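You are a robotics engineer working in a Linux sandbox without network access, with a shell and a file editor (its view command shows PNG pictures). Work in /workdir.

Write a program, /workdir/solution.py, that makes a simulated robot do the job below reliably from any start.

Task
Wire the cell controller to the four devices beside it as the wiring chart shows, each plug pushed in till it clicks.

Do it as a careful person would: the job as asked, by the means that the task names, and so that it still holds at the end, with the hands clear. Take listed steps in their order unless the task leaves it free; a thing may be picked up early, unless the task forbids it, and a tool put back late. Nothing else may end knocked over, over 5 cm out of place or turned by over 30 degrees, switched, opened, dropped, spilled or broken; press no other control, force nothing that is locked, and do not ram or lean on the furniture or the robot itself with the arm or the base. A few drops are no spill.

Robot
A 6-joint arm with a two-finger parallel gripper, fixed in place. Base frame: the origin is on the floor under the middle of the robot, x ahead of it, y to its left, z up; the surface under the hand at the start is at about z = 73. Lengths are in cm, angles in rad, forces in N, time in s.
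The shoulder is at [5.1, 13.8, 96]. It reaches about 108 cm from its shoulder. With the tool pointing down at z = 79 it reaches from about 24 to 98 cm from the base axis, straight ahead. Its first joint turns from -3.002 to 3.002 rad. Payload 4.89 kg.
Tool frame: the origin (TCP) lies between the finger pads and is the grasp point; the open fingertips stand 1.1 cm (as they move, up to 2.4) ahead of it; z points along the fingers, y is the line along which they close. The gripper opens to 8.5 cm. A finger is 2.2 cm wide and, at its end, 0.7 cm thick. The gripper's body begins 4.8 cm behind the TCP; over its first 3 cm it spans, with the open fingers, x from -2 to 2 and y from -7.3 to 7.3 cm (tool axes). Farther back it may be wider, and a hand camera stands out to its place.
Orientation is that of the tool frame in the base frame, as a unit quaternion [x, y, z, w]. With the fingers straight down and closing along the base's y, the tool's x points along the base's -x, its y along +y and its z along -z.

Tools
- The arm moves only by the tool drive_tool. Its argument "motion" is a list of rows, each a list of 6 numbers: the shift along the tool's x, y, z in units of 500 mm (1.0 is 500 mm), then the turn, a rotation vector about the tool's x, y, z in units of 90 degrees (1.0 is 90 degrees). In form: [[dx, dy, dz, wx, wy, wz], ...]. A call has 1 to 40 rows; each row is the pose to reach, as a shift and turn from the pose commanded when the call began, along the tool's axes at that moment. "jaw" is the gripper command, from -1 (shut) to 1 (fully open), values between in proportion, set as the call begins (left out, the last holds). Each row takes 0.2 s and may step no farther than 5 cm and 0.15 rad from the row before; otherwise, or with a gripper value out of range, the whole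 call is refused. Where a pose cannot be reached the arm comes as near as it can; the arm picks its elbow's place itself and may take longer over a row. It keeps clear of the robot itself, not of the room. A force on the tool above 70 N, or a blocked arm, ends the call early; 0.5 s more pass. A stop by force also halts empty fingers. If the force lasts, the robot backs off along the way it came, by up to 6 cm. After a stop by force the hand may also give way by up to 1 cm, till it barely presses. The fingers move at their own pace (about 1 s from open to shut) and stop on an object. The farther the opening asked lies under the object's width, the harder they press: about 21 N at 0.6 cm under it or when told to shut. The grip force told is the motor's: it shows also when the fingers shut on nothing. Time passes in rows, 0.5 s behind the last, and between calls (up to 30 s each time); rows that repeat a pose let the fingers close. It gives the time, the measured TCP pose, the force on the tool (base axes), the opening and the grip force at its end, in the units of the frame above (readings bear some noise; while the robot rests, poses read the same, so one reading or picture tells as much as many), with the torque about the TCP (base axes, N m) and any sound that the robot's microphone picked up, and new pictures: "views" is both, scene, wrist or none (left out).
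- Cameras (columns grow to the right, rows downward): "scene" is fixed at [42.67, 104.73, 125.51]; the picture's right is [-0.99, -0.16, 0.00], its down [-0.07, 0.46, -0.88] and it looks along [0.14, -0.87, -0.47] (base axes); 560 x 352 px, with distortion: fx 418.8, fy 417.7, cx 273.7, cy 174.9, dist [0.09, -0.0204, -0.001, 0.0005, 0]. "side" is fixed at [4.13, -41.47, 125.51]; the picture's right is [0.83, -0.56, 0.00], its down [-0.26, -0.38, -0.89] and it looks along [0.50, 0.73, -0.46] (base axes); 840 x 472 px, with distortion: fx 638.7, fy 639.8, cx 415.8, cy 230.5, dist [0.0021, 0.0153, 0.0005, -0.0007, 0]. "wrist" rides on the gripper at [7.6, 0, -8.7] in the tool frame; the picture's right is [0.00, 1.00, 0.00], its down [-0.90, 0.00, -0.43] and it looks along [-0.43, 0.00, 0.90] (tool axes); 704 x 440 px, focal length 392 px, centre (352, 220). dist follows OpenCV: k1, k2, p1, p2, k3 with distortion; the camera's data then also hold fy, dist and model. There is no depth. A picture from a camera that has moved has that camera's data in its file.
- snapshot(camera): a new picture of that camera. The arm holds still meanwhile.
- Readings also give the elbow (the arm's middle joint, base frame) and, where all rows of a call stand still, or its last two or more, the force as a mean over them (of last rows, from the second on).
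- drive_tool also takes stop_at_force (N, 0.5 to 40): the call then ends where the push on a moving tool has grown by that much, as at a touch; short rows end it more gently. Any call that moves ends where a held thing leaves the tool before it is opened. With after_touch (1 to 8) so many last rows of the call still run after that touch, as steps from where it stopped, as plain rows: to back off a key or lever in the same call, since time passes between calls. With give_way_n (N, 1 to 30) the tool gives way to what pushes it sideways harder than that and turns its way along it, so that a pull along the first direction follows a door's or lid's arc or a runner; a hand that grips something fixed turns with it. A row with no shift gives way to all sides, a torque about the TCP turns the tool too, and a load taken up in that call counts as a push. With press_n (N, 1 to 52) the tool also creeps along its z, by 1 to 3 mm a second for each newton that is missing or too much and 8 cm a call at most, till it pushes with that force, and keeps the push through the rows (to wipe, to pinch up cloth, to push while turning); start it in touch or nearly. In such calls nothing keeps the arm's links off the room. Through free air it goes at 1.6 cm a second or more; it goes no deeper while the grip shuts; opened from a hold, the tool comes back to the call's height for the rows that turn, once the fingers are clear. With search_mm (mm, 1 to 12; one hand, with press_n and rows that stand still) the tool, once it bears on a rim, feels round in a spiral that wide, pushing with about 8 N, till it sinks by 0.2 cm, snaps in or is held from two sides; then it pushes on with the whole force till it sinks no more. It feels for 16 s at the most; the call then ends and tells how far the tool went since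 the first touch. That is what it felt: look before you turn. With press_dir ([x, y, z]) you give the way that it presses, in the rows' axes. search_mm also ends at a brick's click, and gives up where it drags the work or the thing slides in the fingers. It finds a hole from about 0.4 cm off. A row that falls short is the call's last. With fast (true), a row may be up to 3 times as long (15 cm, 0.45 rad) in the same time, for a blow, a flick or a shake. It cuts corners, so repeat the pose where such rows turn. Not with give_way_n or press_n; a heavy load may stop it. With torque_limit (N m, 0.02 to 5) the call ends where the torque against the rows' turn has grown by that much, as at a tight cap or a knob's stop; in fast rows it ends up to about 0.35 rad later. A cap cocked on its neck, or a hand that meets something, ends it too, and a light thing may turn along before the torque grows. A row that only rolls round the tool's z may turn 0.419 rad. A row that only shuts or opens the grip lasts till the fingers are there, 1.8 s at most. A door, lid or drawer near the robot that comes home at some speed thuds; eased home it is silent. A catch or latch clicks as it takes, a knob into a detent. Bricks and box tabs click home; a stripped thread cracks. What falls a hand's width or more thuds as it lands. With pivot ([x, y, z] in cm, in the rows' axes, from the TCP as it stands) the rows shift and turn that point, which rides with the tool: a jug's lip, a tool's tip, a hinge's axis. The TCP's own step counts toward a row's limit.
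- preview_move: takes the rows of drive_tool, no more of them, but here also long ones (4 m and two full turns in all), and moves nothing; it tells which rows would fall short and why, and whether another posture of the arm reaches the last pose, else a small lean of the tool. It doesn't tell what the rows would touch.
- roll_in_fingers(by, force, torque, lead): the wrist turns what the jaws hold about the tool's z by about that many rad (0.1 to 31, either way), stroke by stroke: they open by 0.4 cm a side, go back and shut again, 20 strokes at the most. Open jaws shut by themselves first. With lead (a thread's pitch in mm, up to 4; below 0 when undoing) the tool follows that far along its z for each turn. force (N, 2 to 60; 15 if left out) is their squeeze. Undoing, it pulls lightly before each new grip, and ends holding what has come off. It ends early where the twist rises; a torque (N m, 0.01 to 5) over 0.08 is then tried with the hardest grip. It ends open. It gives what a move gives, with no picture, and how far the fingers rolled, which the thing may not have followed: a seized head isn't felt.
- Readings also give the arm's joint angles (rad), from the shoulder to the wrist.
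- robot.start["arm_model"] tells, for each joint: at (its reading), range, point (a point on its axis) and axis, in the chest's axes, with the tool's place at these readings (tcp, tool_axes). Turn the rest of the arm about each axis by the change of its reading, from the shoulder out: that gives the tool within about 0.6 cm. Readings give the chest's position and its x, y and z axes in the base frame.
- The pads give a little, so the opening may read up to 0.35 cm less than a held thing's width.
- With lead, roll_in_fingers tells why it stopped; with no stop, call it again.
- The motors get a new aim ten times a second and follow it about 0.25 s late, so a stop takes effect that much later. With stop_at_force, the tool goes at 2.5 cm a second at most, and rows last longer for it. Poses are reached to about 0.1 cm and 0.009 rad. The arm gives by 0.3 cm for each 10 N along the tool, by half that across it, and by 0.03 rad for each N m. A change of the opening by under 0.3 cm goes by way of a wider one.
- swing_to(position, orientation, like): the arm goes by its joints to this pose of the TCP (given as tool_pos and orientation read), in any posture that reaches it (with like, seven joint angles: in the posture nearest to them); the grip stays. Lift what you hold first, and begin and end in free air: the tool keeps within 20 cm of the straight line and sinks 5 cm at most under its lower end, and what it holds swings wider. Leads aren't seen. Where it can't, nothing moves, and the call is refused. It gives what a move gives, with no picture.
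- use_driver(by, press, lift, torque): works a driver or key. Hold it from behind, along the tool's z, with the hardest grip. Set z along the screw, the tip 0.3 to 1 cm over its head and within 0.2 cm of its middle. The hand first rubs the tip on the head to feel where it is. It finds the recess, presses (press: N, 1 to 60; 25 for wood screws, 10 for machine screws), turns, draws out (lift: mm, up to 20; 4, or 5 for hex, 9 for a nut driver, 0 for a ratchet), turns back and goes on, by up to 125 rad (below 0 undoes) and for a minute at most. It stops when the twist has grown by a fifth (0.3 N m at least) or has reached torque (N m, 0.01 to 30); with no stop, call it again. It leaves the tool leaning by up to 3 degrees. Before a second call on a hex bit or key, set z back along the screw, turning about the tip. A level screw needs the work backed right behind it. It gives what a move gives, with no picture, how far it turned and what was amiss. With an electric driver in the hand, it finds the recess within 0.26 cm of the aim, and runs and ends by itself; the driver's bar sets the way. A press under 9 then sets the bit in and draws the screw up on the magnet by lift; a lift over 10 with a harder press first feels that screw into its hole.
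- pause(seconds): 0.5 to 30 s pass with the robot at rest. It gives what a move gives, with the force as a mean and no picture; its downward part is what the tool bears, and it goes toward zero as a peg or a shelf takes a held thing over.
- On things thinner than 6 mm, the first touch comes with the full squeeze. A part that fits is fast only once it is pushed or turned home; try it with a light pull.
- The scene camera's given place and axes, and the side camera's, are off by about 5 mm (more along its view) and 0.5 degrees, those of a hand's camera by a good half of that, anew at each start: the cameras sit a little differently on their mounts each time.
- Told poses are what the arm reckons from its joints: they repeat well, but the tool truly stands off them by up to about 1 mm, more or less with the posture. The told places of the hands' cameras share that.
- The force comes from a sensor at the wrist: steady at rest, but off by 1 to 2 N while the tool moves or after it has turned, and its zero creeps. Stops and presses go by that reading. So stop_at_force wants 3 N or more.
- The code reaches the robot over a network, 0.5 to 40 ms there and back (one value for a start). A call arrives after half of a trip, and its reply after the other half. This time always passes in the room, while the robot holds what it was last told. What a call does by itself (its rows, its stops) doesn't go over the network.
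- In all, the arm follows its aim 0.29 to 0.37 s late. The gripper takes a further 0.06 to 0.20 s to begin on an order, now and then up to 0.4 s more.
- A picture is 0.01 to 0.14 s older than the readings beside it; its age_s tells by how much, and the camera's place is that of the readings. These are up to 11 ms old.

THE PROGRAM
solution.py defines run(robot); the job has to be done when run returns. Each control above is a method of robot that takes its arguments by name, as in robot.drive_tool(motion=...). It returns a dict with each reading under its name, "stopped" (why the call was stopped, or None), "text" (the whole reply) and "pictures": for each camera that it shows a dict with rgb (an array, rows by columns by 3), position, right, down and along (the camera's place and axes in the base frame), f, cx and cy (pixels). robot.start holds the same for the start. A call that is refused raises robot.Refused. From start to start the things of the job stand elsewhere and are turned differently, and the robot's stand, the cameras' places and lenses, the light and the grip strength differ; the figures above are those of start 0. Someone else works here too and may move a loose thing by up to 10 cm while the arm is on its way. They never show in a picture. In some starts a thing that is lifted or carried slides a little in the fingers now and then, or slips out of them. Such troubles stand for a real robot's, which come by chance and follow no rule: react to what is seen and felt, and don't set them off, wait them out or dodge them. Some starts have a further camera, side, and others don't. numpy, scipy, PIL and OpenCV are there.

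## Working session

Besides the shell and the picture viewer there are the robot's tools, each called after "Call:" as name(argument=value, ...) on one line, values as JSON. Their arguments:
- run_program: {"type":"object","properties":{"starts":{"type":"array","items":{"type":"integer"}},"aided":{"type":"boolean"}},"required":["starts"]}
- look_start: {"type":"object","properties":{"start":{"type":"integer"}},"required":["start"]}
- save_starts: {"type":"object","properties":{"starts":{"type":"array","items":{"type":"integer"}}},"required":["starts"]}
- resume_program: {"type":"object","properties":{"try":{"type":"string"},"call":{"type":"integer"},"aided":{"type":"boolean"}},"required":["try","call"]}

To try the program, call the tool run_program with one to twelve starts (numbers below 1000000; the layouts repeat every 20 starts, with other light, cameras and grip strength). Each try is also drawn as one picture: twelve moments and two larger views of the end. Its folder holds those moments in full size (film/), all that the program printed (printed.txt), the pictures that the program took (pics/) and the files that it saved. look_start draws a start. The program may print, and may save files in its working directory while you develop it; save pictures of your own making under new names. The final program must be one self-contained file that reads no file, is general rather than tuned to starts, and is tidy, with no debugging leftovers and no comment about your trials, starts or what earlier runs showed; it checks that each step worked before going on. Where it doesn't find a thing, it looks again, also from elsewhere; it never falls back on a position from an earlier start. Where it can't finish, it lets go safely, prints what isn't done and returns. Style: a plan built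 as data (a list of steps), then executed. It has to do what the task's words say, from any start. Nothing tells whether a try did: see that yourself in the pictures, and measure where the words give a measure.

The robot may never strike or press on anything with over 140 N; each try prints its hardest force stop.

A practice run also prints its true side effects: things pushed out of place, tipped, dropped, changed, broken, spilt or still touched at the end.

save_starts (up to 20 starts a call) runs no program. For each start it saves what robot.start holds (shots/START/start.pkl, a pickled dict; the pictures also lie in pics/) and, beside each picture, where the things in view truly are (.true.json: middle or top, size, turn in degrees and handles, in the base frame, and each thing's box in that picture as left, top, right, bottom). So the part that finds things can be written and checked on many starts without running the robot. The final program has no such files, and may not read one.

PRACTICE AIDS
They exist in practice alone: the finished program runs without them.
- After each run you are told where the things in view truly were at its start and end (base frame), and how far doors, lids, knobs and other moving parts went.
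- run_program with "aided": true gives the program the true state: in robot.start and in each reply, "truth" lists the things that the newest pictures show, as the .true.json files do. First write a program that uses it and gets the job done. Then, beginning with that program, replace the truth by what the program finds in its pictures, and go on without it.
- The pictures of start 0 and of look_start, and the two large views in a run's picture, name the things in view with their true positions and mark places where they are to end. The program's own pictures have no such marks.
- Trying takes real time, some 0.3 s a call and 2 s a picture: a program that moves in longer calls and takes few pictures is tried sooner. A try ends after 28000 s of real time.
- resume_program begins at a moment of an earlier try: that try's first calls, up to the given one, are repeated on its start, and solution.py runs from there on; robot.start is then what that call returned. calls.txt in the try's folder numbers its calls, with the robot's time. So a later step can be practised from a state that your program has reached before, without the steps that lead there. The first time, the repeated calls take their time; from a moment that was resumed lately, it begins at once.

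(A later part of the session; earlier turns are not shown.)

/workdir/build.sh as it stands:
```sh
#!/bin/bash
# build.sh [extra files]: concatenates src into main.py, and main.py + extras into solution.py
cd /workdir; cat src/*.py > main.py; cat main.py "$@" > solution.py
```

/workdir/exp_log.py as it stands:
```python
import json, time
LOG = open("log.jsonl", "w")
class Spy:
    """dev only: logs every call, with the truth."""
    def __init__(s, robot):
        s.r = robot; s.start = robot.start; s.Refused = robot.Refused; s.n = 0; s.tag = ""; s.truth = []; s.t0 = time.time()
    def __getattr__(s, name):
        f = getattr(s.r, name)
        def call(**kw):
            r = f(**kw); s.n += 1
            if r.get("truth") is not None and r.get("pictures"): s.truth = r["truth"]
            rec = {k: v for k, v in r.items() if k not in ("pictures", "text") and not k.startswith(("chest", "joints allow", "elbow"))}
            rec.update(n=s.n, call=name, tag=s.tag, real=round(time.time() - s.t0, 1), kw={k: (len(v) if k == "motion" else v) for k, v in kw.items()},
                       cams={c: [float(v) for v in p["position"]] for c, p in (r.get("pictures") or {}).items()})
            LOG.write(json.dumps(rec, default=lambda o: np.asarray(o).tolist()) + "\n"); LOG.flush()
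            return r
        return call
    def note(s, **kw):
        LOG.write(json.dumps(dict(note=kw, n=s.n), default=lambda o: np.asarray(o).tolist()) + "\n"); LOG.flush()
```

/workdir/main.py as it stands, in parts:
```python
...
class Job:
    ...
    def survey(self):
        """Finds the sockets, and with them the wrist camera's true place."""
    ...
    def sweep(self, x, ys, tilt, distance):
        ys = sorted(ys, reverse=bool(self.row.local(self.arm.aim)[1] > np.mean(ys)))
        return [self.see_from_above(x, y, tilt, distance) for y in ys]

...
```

View /workdir/v/b.png

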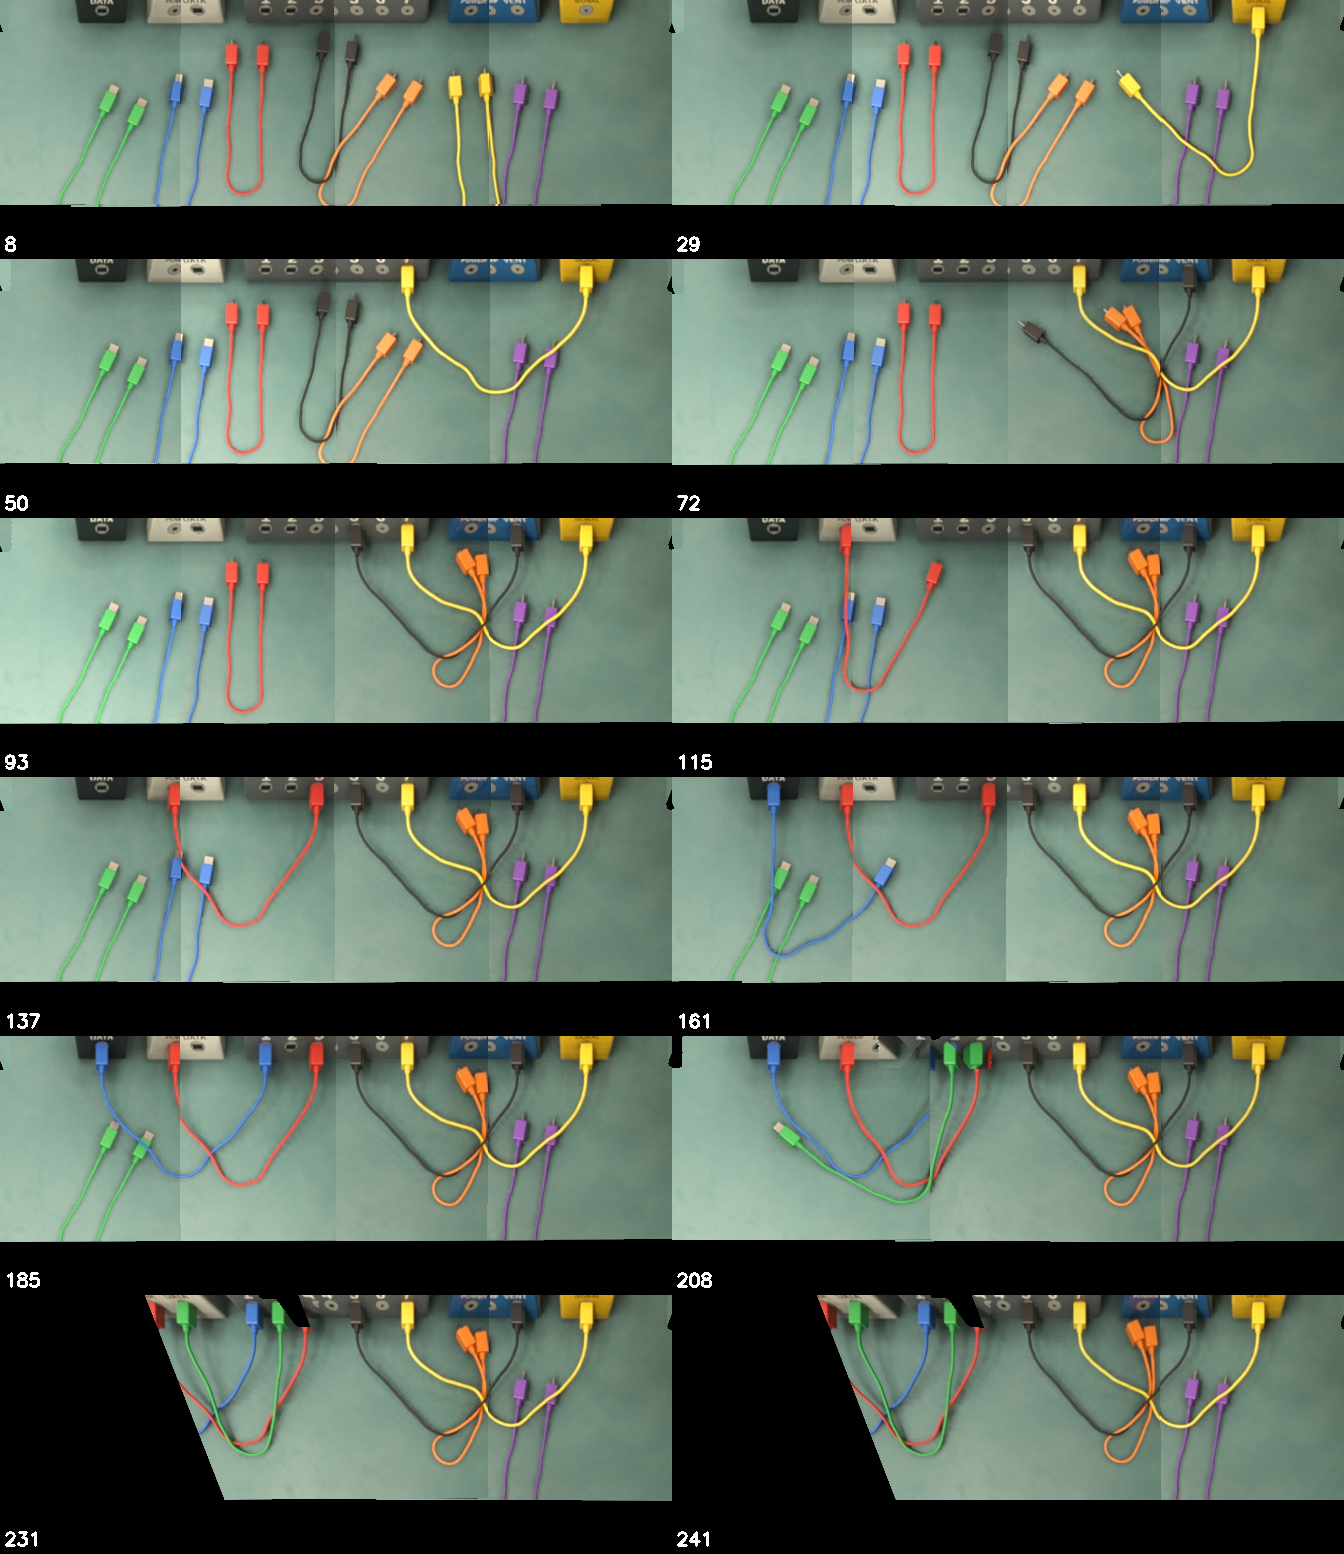

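View /workdir/v/a.png

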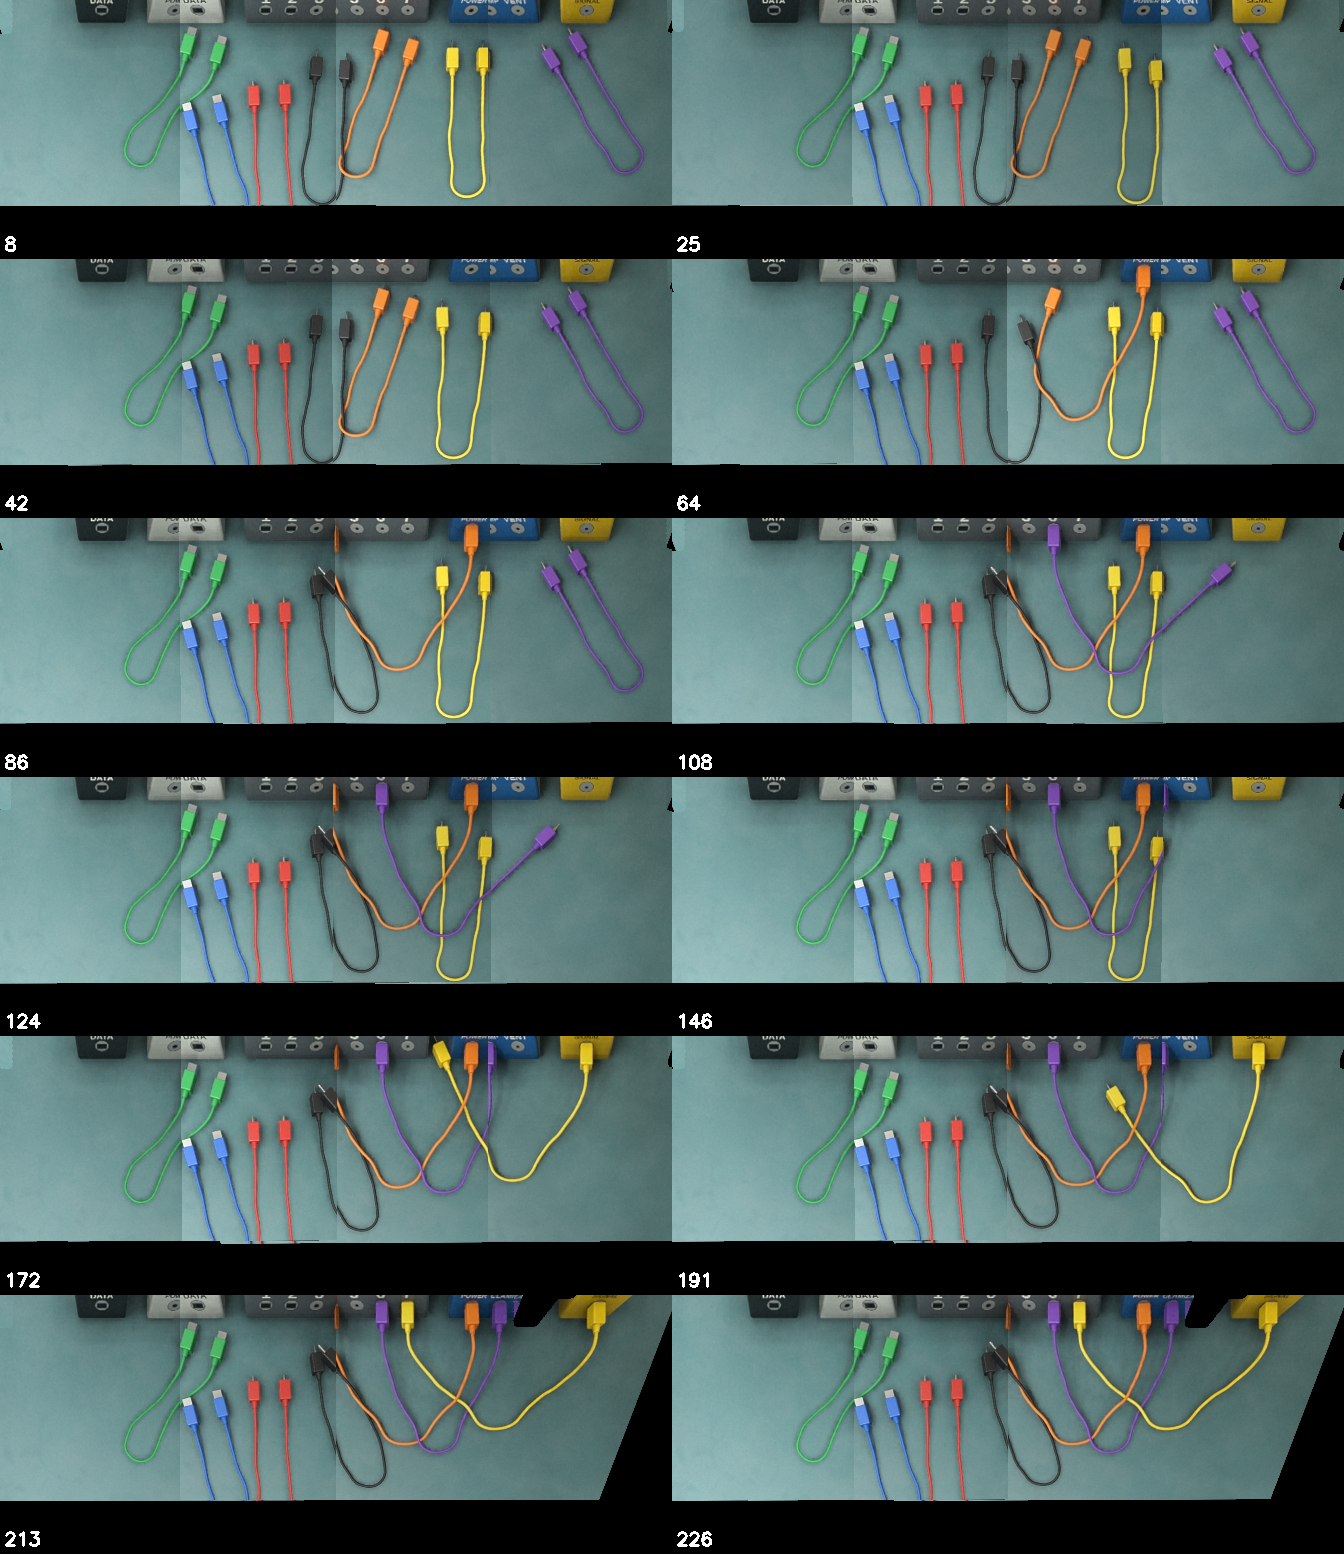

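```bash
cd /workdir
cat > exp_lay.py <<'E'
def run(robot):
    spy = Spy(robot); job = Job(spy)
    job.survey(); spy.note(row=[job.row.origin, job.row.yaw, job.row.offsets], mount=job.arm.mount)
    spy.tag = "scan"
    job.sweep(-14, (-33, -11, 11, 33), 0, 36)
    spy.tag = "low"
    job.sweep(-24, (-42, -28, -14, 0, 14, 28, 40), 0, 24)
E
./build.sh exp_log.py exp_lay.py
```

```text
(no output)
```

Call:
run_program(starts=[60,61,62,63,64,65,66,67,68,69], aided=true)

```text
start 60: the program ran to its end; ended at 44 s after 18 calls; force stops 0; side effects: none; picture: runs/011_start60/film.png
truly, at the start (base frame, cm): blue lead middle [41.9, 46.2, 73.3]; blue plug middle [52.4, 51.3, 73.7], turned -75.0 degrees; blue plug middle [53.5, 47.0, 73.7], turned -75.0 degrees; green lead middle [52.9, 55.1, 73.3]; green plug middle [63.1, 51.5, 73.7], turned -106.0 degrees; green plug middle [61.8, 47.3, 73.7], turned -106.0 degrees; red lead middle [44.5, 39.5, 73.3]; red plug middle [55.7, 42.3, 73.7], turned -87.0 degrees; red plug middle [55.9, 37.9, 73.7], turned -87.0 degrees; orange lead middle [52.2, 25.7, 73.4]; orange plug middle [63.5, 24.1, 73.7], turned -107.0 degrees; orange plug middle [62.2, 19.9, 73.7], turned -109.0 degrees; black lead middle [48.3, 32.2, 73.4]; black plug middle [60.0, 33.4, 73.7], turned -94.0 degrees; black plug middle [59.5, 29.2, 73.7], turned -94.0 degrees; purple lead middle [52.4, -7.8, 73.3]
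truly, at the end (base frame, cm): blue lead middle [41.9, 46.2, 73.3]; blue plug middle [52.4, 51.3, 73.7], turned -75.0 degrees; blue plug middle [53.5, 47.0, 73.7], turned -75.0 degrees; green lead middle [52.9, 55.1, 73.3]; green plug middle [63.1, 51.5, 73.7], turned -106.0 degrees; green plug middle [61.8, 47.3, 73.7], turned -106.0 degrees; red lead middle [44.5, 39.5, 73.3]; red plug middle [55.7, 42.3, 73.7], turned -87.0 degrees; red plug middle [55.9, 37.9, 73.7], turned -87.0 degrees; orange lead middle [52.2, 25.7, 73.4]; orange plug middle [63.5, 24.1, 73.7], turned -107.0 degrees; orange plug middle [62.2, 19.9, 73.7], turned -109.0 degrees; black lead middle [48.3, 32.2, 73.4]; black plug middle [60.0, 33.4, 73.7], turned -94.0 degrees; black plug middle [59.5, 29.2, 73.7], turned -94.0 degrees; purple lead middle [52.4, -7.8, 73.3]

start 61: the program ran to its end; ended at 45 s after 18 calls; force stops 0; side effects: none; picture: runs/011_start61/film.png
truly, at the start (base frame, cm): blue lead middle [62.6, 39.1, 73.4]; blue plug middle [71.1, 47.1, 73.7], turned -57.0 degrees; blue plug middle [73.4, 43.4, 73.7], turned -58.0 degrees; green lead middle [52.3, 50.5, 73.3]; green plug middle [64.0, 50.3, 73.7], turned -102.0 degrees; green plug middle [63.1, 46.0, 73.7], turned -102.0 degrees; red lead middle [58.2, 34.6, 73.3]; red plug middle [69.3, 37.5, 73.7], turned -86.0 degrees; red plug middle [69.6, 33.1, 73.7], turned -87.0 degrees; orange lead middle [61.4, 10.8, 73.3]; orange plug middle [71.2, 16.4, 73.7], turned -67.0 degrees; orange plug middle [72.9, 12.4, 73.7], turned -67.0 degrees; black lead middle [59.4, 24.5, 73.3]; black plug middle [70.5, 27.9, 73.7], turned -84.0 degrees; black plug middle [71.0, 23.5, 73.7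], turned -84.0 degrees; purple lead middle [50.9, -2.0, 73.3]
truly, at the end (base frame, cm): blue lead middle [62.6, 39.1, 73.4]; blue plug middle [71.1, 47.1, 73.7], turned -57.0 degrees; blue plug middle [73.4, 43.4, 73.7], turned -58.0 degrees; green lead middle [52.3, 50.5, 73.3]; green plug middle [64.0, 50.3, 73.7], turned -102.0 degrees; green plug middle [63.1, 46.0, 73.7], turned -102.0 degrees; red lead middle [58.2, 34.6, 73.3]; red plug middle [69.3, 37.5, 73.7], turned -86.0 degrees; red plug middle [69.6, 33.1, 73.7], turned -87.0 degrees; orange lead middle [61.4, 10.8, 73.3]; orange plug middle [71.2, 16.4, 73.7], turned -67.0 degrees; orange plug middle [72.9, 12.4, 73.7], turned -67.0 degrees; black lead middle [59.4, 24.5, 73.3]; black plug middle [70.5, 27.9, 73.7], turned -84.0 degrees; black plug middle [71.0, 23.5, 73.7], turned -84.0 degrees; purple lead middle [50.9, -2.0, 73.3]

start 62: the program ran to its end; ended at 43 s after 18 calls; force stops 0; side effects: none; picture: runs/011_start62/film.png
truly, at the start (base frame, cm): blue lead middle [49.8, 38.2, 73.3]; blue plug middle [61.5, 38.4, 73.7], turned -100.0 degrees; blue plug middle [60.7, 34.0, 73.7], turned -100.0 degrees; green lead middle [48.7, 51.0, 73.3]; green plug middle [60.0, 48.1, 73.7], turned -115.0 degrees; green plug middle [58.1, 44.1, 73.7], turned -115.0 degrees; red lead middle [55.1, 28.6, 73.3]; red plug middle [66.5, 30.4, 73.7], turned -92.0 degrees; red plug middle [66.3, 26.0, 73.7], turned -92.0 degrees; orange lead middle [52.3, 12.5, 73.4]; orange plug middle [62.3, 8.3, 73.7], turned -127.0 degrees; orange plug middle [61.3, 4.6, 73.7], turned -122.0 degrees; black lead middle [56.5, 17.3, 73.4]; black plug middle [68.3, 17.4, 73.7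], turned -97.0 degrees; black plug middle [67.2, 13.2, 73.7], turned -100.0 degrees; purple lead middle [49.5, -11.1, 73.3]
truly, at the end (base frame, cm): blue lead middle [49.8, 38.2, 73.3]; blue plug middle [61.5, 38.4, 73.7], turned -100.0 degrees; blue plug middle [60.7, 34.0, 73.7], turned -100.0 degrees; green lead middle [48.7, 51.0, 73.3]; green plug middle [60.0, 48.1, 73.7], turned -115.0 degrees; green plug middle [58.1, 44.1, 73.7], turned -115.0 degrees; red lead middle [55.1, 28.6, 73.3]; red plug middle [66.5, 30.4, 73.7], turned -92.0 degrees; red plug middle [66.3, 26.0, 73.7], turned -92.0 degrees; orange lead middle [52.3, 12.5, 73.4]; orange plug middle [62.3, 8.3, 73.7], turned -127.0 degrees; orange plug middle [61.3, 4.6, 73.7], turned -122.0 degrees; black lead middle [56.5, 17.3, 73.4]; black plug middle [68.3, 17.4, 73.7], turned -97.0 degrees; black plug middle [67.2, 13.2, 73.7], turned -100.0 degrees; purple lead middle [49.5, -11.1, 73.3]

start 63: the program ran to its end; ended at 44 s after 18 calls; force stops 0; side effects: none; picture: runs/011_start63/film.png
truly, at the start (base frame, cm): blue lead middle [49.8, 44.5, 73.3]; blue plug middle [58.3, 52.5, 73.7], turned -57.0 degrees; blue plug middle [60.7, 48.8, 73.7], turned -57.0 degrees; green lead middle [50.0, 64.7, 73.3]; green plug middle [61.6, 63.4, 73.7], turned -107.0 degrees; green plug middle [60.3, 59.2, 73.7], turned -107.0 degrees; red lead middle [51.1, 36.6, 73.3]; red plug middle [61.4, 41.6, 73.7], turned -75.0 degrees; red plug middle [62.5, 37.4, 73.7], turned -75.0 degrees; orange lead middle [49.7, 24.1, 73.3]; orange plug middle [61.0, 23.6, 73.7], turned -101.0 degrees; orange plug middle [60.5, 20.0, 73.7], turned -100.0 degrees; black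 lead middle [48.5, 30.4, 73.4]; black plug middle [60.2, 32.7, 73.7], turned -84.0 degrees; black plug middle [59.6, 28.9, 73.7], turned -85.0 degrees; purple lead middle [40.9, 0.5, 73.3]
truly, at the end (base frame, cm): blue lead middle [49.8, 44.5, 73.3]; blue plug middle [58.3, 52.5, 73.7], turned -57.0 degrees; blue plug middle [60.7, 48.8, 73.7], turned -57.0 degrees; green lead middle [50.0, 64.7, 73.3]; green plug middle [61.6, 63.4, 73.7], turned -107.0 degrees; green plug middle [60.3, 59.2, 73.7], turned -107.0 degrees; red lead middle [51.1, 36.6, 73.3]; red plug middle [61.4, 41.6, 73.7], turned -75.0 degrees; red plug middle [62.5, 37.4, 73.7], turned -75.0 degrees; orange lead middle [49.7, 24.1, 73.3]; orange plug middle [61.0, 23.6, 73.7], turned -101.0 degrees; orange plug middle [60.5, 20.0, 73.7], turned -100.0 degrees; black lead middle [48.5, 30.4, 73.4]; black plug middle [60.2, 32.7, 73.7], turned -84.0 degrees; black plug middle [59.6, 28.9, 73.7], turned -85.0 degrees; purple lead middle [40.9, 0.5, 73.3]

start 64: the program crashed; ended at 23 s after 8 calls; force stops 0; side effects: none; picture: runs/011_start64/film.png
truly, at the start (base frame, cm): blue lead middle [50.1, 52.2, 73.4]; blue plug middle [61.6, 53.4, 73.7], turned -96.0 degrees; blue plug middle [61.2, 49.0, 73.7], turned -96.0 degrees; green lead middle [42.7, 46.9, 73.2]; green plug middle [53.9, 50.2, 73.7], turned -84.0 degrees; green plug middle [54.3, 45.8, 73.7], turned -84.0 degrees; red lead middle [51.2, 42.7, 73.3]; red plug middle [62.8, 45.0, 73.7], turned -99.0 degrees; red plug middle [62.1, 40.7, 73.7], turned -99.0 degrees; orange lead middle [54.3, 19.0, 73.3]; orange plug middle [64.4, 23.9, 73.7], turned -74.0 degrees; orange plug middle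 [66.0, 19.7, 73.7], turned -76.0 degrees; black lead middle [53.7, 26.6, 73.3]; black plug middle [63.3, 33.2, 73.7], turned -67.0 degrees; black plug middle [65.1, 29.1, 73.7], turned -67.0 degrees; purple lead middle [50.5, -4.3, 73.3]
truly, at the end (base frame, cm): blue lead middle [50.1, 52.2, 73.4]; blue plug middle [61.6, 53.4, 73.7], turned -96.0 degrees; blue plug middle [61.2, 49.0, 73.7], turned -96.0 degrees; green lead middle [42.7, 46.9, 73.2]; green plug middle [53.9, 50.2, 73.7], turned -84.0 degrees; green plug middle [54.3, 45.8, 73.7], turned -84.0 degrees; red lead middle [51.2, 42.7, 73.3]; red plug middle [62.8, 45.0, 73.7], turned -99.0 degrees; red plug middle [62.1, 40.7, 73.7], turned -99.0 degrees; orange lead middle [54.3, 19.0, 73.3]; orange plug middle [64.4, 23.9, 73.7], turned -74.0 degrees; orange plug middle [66.0, 19.7, 73.7], turned -76.0 degrees; black lead middle [53.7, 26.6, 73.3]; black plug middle [63.3, 33.2, 73.7], turned -67.0 degrees; black plug middle [65.1, 29.1, 73.7], turned -67.0 degrees; purple lead middle [50.5, -4.3, 73.3]
Traceback (most recent call last):
  File "solution.py", line 1538, in run
    job.survey(); spy.note(row=[job.row.origin, job.row.yaw, job.row.offsets], mount=job.arm.mount)
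    ~~~~~~~~~~^^
  File "solution.py", line 1132, in survey
    raise Trouble("the controller and the devices were not found")
<run_path>.Trouble: the controller and the devices were not found

start 65: the program ran to its end; ended at 43 s after 18 calls; force stops 0; side effects: none; picture: runs/011_start65/film.png
truly, at the start (base frame, cm): blue lead middle [41.5, 49.4, 73.4]; blue plug middle [53.0, 52.8, 73.7], turned -82.0 degrees; blue plug middle [52.8, 48.6, 73.7], turned -81.0 degrees; green lead middle [51.1, 53.8, 73.3]; green plug middle [62.7, 53.8, 73.7], turned -101.0 degrees; green plug middle [61.9, 49.4, 73.7], turned -101.0 degrees; red lead middle [47.4, 43.7, 73.5]; red plug middle [58.7, 44.6, 73.7], turned -94.0 degrees; red plug middle [58.4, 40.2, 73.7], turned -95.0 degrees; orange lead middle [48.0, 19.6, 73.3]; orange plug middle [58.5, 24.3, 73.7], turned -77.0 degrees; orange plug middle [59.5, 20.1, 73.7], turned -77.0 degrees; black lead middle [50.9, 29.8, 73.3]; black plug middle [61.2, 35.4, 73.7], turned -73.0 degrees; black plug middle [62.5, 31.2, 73.7], turned -73.0 degrees; purple lead middle [53.0, -9.4, 73.3]
truly, at the end (base frame, cm): blue lead middle [41.5, 49.4, 73.4]; blue plug middle [53.0, 52.8, 73.7], turned -82.0 degrees; blue plug middle [52.8, 48.6, 73.7], turned -81.0 degrees; green lead middle [51.1, 53.8, 73.3]; green plug middle [62.7, 53.8, 73.7], turned -101.0 degrees; green plug middle [61.9, 49.4, 73.7], turned -101.0 degrees; red lead middle [47.4, 43.7, 73.5]; red plug middle [58.7, 44.6, 73.7], turned -94.0 degrees; red plug middle [58.4, 40.2, 73.7], turned -95.0 degrees; orange lead middle [48.0, 19.6, 73.3]; orange plug middle [58.5, 24.3, 73.7], turned -77.0 degrees; orange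 plug middle [59.5, 20.1, 73.7], turned -77.0 degrees; black lead middle [50.9, 29.8, 73.3]; black plug middle [61.2, 35.4, 73.7], turned -73.0 degrees; black plug middle [62.5, 31.2, 73.7], turned -73.0 degrees; purple lead middle [53.0, -9.4, 73.3]

start 66: the program ran to its end; ended at 44 s after 18 calls; force stops 0; side effects: none; picture: runs/011_start66/film.png
truly, at the start (base frame, cm): blue lead middle [40.1, 50.9, 73.3]; blue plug middle [51.6, 50.6, 73.7], turned -101.0 degrees; blue plug middle [51.1, 46.4, 73.7], turned -103.0 degrees; green lead middle [48.3, 56.9, 73.3]; green plug middle [58.0, 63.3, 73.7], turned -67.0 degrees; green plug middle [59.7, 59.3, 73.7], turned -68.0 degrees; red lead middle [47.9, 40.0, 73.3]; red plug middle [59.4, 40.9, 73.7], turned -97.0 degrees; red plug middle [58.9, 36.5, 73.7], turned -97.0 degrees; orange lead middle [52.2, 18.6, 73.3]; orange plug middle [61.3, 22.7, 73.7], turned -54.0 degrees; orange plug middle [63.9, 19.2, 73.7], turned -54.0 degrees; black lead middle [48.3, 28.9, 73.3]; black plug middle [59.6, 31.8, 73.7], turned -87.0 degrees; black plug middle [59.8, 27.4, 73.7], turned -87.0 degrees; purple lead middle [46.7, -3.5, 73.3]
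truly, at the end (base frame, cm): blue lead middle [40.1, 50.9, 73.3]; blue plug middle [51.6, 50.6, 73.7], turned -101.0 degrees; blue plug middle [51.1, 46.4, 73.7], turned -103.0 degrees; green lead middle [48.3, 56.9, 73.3]; green plug middle [58.0, 63.3, 73.7], turned -67.0 degrees; green plug middle [59.7, 59.3, 73.7], turned -68.0 degrees; red lead middle [47.9, 40.0, 73.3]; red plug middle [59.4, 40.9, 73.7], turned -97.0 degrees; red plug middle [58.9, 36.5, 73.7], turned -97.0 degrees; orange lead middle [52.2, 18.6, 73.3]; orange plug middle [61.3, 22.7, 73.7], turned -54.0 degrees; orange plug middle [63.9, 19.2, 73.7], turned -54.0 degrees; black lead middle [48.3, 28.9, 73.3]; black plug middle [59.6, 31.8, 73.7], turned -87.0 degrees; black plug middle [59.8, 27.4, 73.7], turned -87.0 degrees; purple lead middle [46.7, -3.5, 73.3]

start 67: the program ran to its end; ended at 43 s after 18 calls; force stops 0; side effects: none; picture: runs/011_start67/film.png
truly, at the start (base frame, cm): blue lead middle [62.2, 40.6, 73.3]; blue plug middle [73.9, 40.6, 73.7], turned -101.0 degrees; blue plug middle [73.1, 36.3, 73.7], turned -101.0 degrees; green lead middle [56.3, 47.9, 73.3]; green plug middle [65.4, 55.1, 73.7], turned -61.0 degrees; green plug middle [67.5, 51.2, 73.7], turned -63.0 degrees; red lead middle [56.4, 32.7, 73.3]; red plug middle [67.7, 31.0, 73.7], turned -110.0 degrees; red plug middle [66.2, 26.8, 73.7], turned -110.0 degrees; orange lead middle [53.5, 7.4, 73.3]; orange plug middle [63.2, 13.6, 73.7], turned -69.0 degrees; orange plug middle [64.8, 9.5, 73.7], turned -69.0 degrees; black lead middle [62.3, 19.1, 73.3]; black plug middle [73.7, 21.6, 73.7], turned -89.0 degrees; black plug middle [73.8, 17.2, 73.7],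 turned -89.0 degrees; purple lead middle [53.7, -10.2, 73.3]
truly, at the end (base frame, cm): blue lead middle [62.2, 40.6, 73.3]; blue plug middle [73.9, 40.6, 73.7], turned -101.0 degrees; blue plug middle [73.1, 36.3, 73.7], turned -101.0 degrees; green lead middle [56.3, 47.9, 73.3]; green plug middle [65.4, 55.1, 73.7], turned -61.0 degrees; green plug middle [67.5, 51.2, 73.7], turned -63.0 degrees; red lead middle [56.4, 32.7, 73.3]; red plug middle [67.7, 31.0, 73.7], turned -110.0 degrees; red plug middle [66.2, 26.8, 73.7], turned -110.0 degrees; orange lead middle [53.5, 7.4, 73.3]; orange plug middle [63.2, 13.6, 73.7], turned -69.0 degrees; orange plug middle [64.8, 9.5, 73.7], turned -69.0 degrees; black lead middle [62.3, 19.1, 73.3]; black plug middle [73.7, 21.6, 73.7], turned -89.0 degrees; black plug middle [73.8, 17.2, 73.7], turned -89.0 degrees; purple lead middle [53.7, -10.2, 73.3]

start 68: the program ran to its end; ended at 44 s after 18 calls; force stops 0; side effects: none; picture: runs/011_start68/film.png
truly, at the start (base frame, cm): blue lead middle [41.5, 34.7, 73.3]; blue plug middle [52.9, 37.3, 73.7], turned -88.0 degrees; blue plug middle [53.1, 32.9, 73.7], turned -88.0 degrees; green lead middle [48.1, 45.0, 73.3]; green plug middle [59.7, 45.2, 73.7], turned -100.0 degrees; green plug middle [59.0, 40.9, 73.7], turned -100.0 degrees; red lead middle [45.4, 24.4, 73.6]; red plug middle [56.5, 27.9, 73.7], turned -83.0 degrees; red plug middle [56.7, 22.7, 73.7], turned -87.0 degrees; orange lead middle [48.2, 4.8, 73.3]; orange plug middle [59.6, 6.2, 73.7], turned -94.0 degrees; orange plug middle [59.3, 1.8, 73.7], turned -94.0 degrees; black lead middle [48.3, 21.7, 73.4]; black plug middle [59.3, 18.0, 73.7],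 turned -120.0 degrees; black plug middle [57.2, 14.1, 73.7], turned -117.0 degrees; purple lead middle [42.6, -11.6, 73.3]
truly, at the end (base frame, cm): blue lead middle [41.5, 34.7, 73.3]; blue plug middle [52.9, 37.3, 73.7], turned -88.0 degrees; blue plug middle [53.1, 32.9, 73.7], turned -88.0 degrees; green lead middle [48.1, 45.0, 73.3]; green plug middle [59.7, 45.2, 73.7], turned -100.0 degrees; green plug middle [59.0, 40.9, 73.7], turned -100.0 degrees; red lead middle [45.4, 24.4, 73.6]; red plug middle [56.5, 27.9, 73.7], turned -83.0 degrees; red plug middle [56.7, 22.7, 73.7], turned -87.0 degrees; orange lead middle [48.2, 4.8, 73.3]; orange plug middle [59.6, 6.2, 73.7], turned -94.0 degrees; orange plug middle [59.3, 1.8, 73.7], turned -94.0 degrees; black lead middle [48.3, 21.7, 73.4]; black plug middle [59.3, 18.0, 73.7], turned -120.0 degrees; black plug middle [57.2, 14.1, 73.7], turned -117.0 degrees; purple lead middle [42.6, -11.6, 73.3]

start 69: the program ran to its end; ended at 43 s after 18 calls; force stops 0; side effects: none; picture: runs/011_start69/film.png
truly, at the start (base frame, cm): blue lead middle [36.8, 39.3, 73.3]; blue plug middle [45.8, 46.7, 73.7], turned -62.0 degrees; blue plug middle [47.9, 42.8, 73.7], turned -62.0 degrees; green lead middle [40.6, 53.3, 73.3]; green plug middle [50.6, 59.2, 73.7], turned -70.0 degrees; green plug middle [52.1, 55.1, 73.7], turned -70.0 degrees; red lead middle [43.8, 35.2, 73.4]; red plug middle [55.0, 38.0, 73.7], turned -82.0 degrees; red plug middle [55.1, 34.2, 73.7], turned -84.0 degrees; orange lead middle [37.8, 22.0, 73.3]; orange plug middle [49.1, 19.8, 73.7], turned -112.0 degrees; orange plug middle [47.4, 15.7, 73.7], turned -112.0 degrees; black lead middle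 [45.9, 27.3, 73.3]; black plug middle [57.4, 25.6, 73.7], turned -106.0 degrees; black plug middle [56.1, 21.4, 73.7], turned -110.0 degrees; purple lead middle [40.9, -1.4, 73.4]
truly, at the end (base frame, cm): blue lead middle [36.8, 39.3, 73.3]; blue plug middle [45.8, 46.7, 73.7], turned -62.0 degrees; blue plug middle [47.9, 42.8, 73.7], turned -62.0 degrees; green lead middle [40.6, 53.3, 73.3]; green plug middle [50.6, 59.2, 73.7], turned -70.0 degrees; green plug middle [52.1, 55.1, 73.7], turned -70.0 degrees; red lead middle [43.8, 35.2, 73.4]; red plug middle [55.0, 38.0, 73.7], turned -82.0 degrees; red plug middle [55.1, 34.2, 73.7], turned -84.0 degrees; orange lead middle [37.8, 22.0, 73.3]; orange plug middle [49.1, 19.8, 73.7], turned -112.0 degrees; orange plug middle [47.4, 15.7, 73.7], turned -112.0 degrees; black lead middle [45.9, 27.3, 73.3]; black plug middle [57.4, 25.6, 73.7], turned -106.0 degrees; black plug middle [56.1, 21.4, 73.7], turned -110.0 degrees; purple lead middle [40.9, -1.4, 73.4]
```

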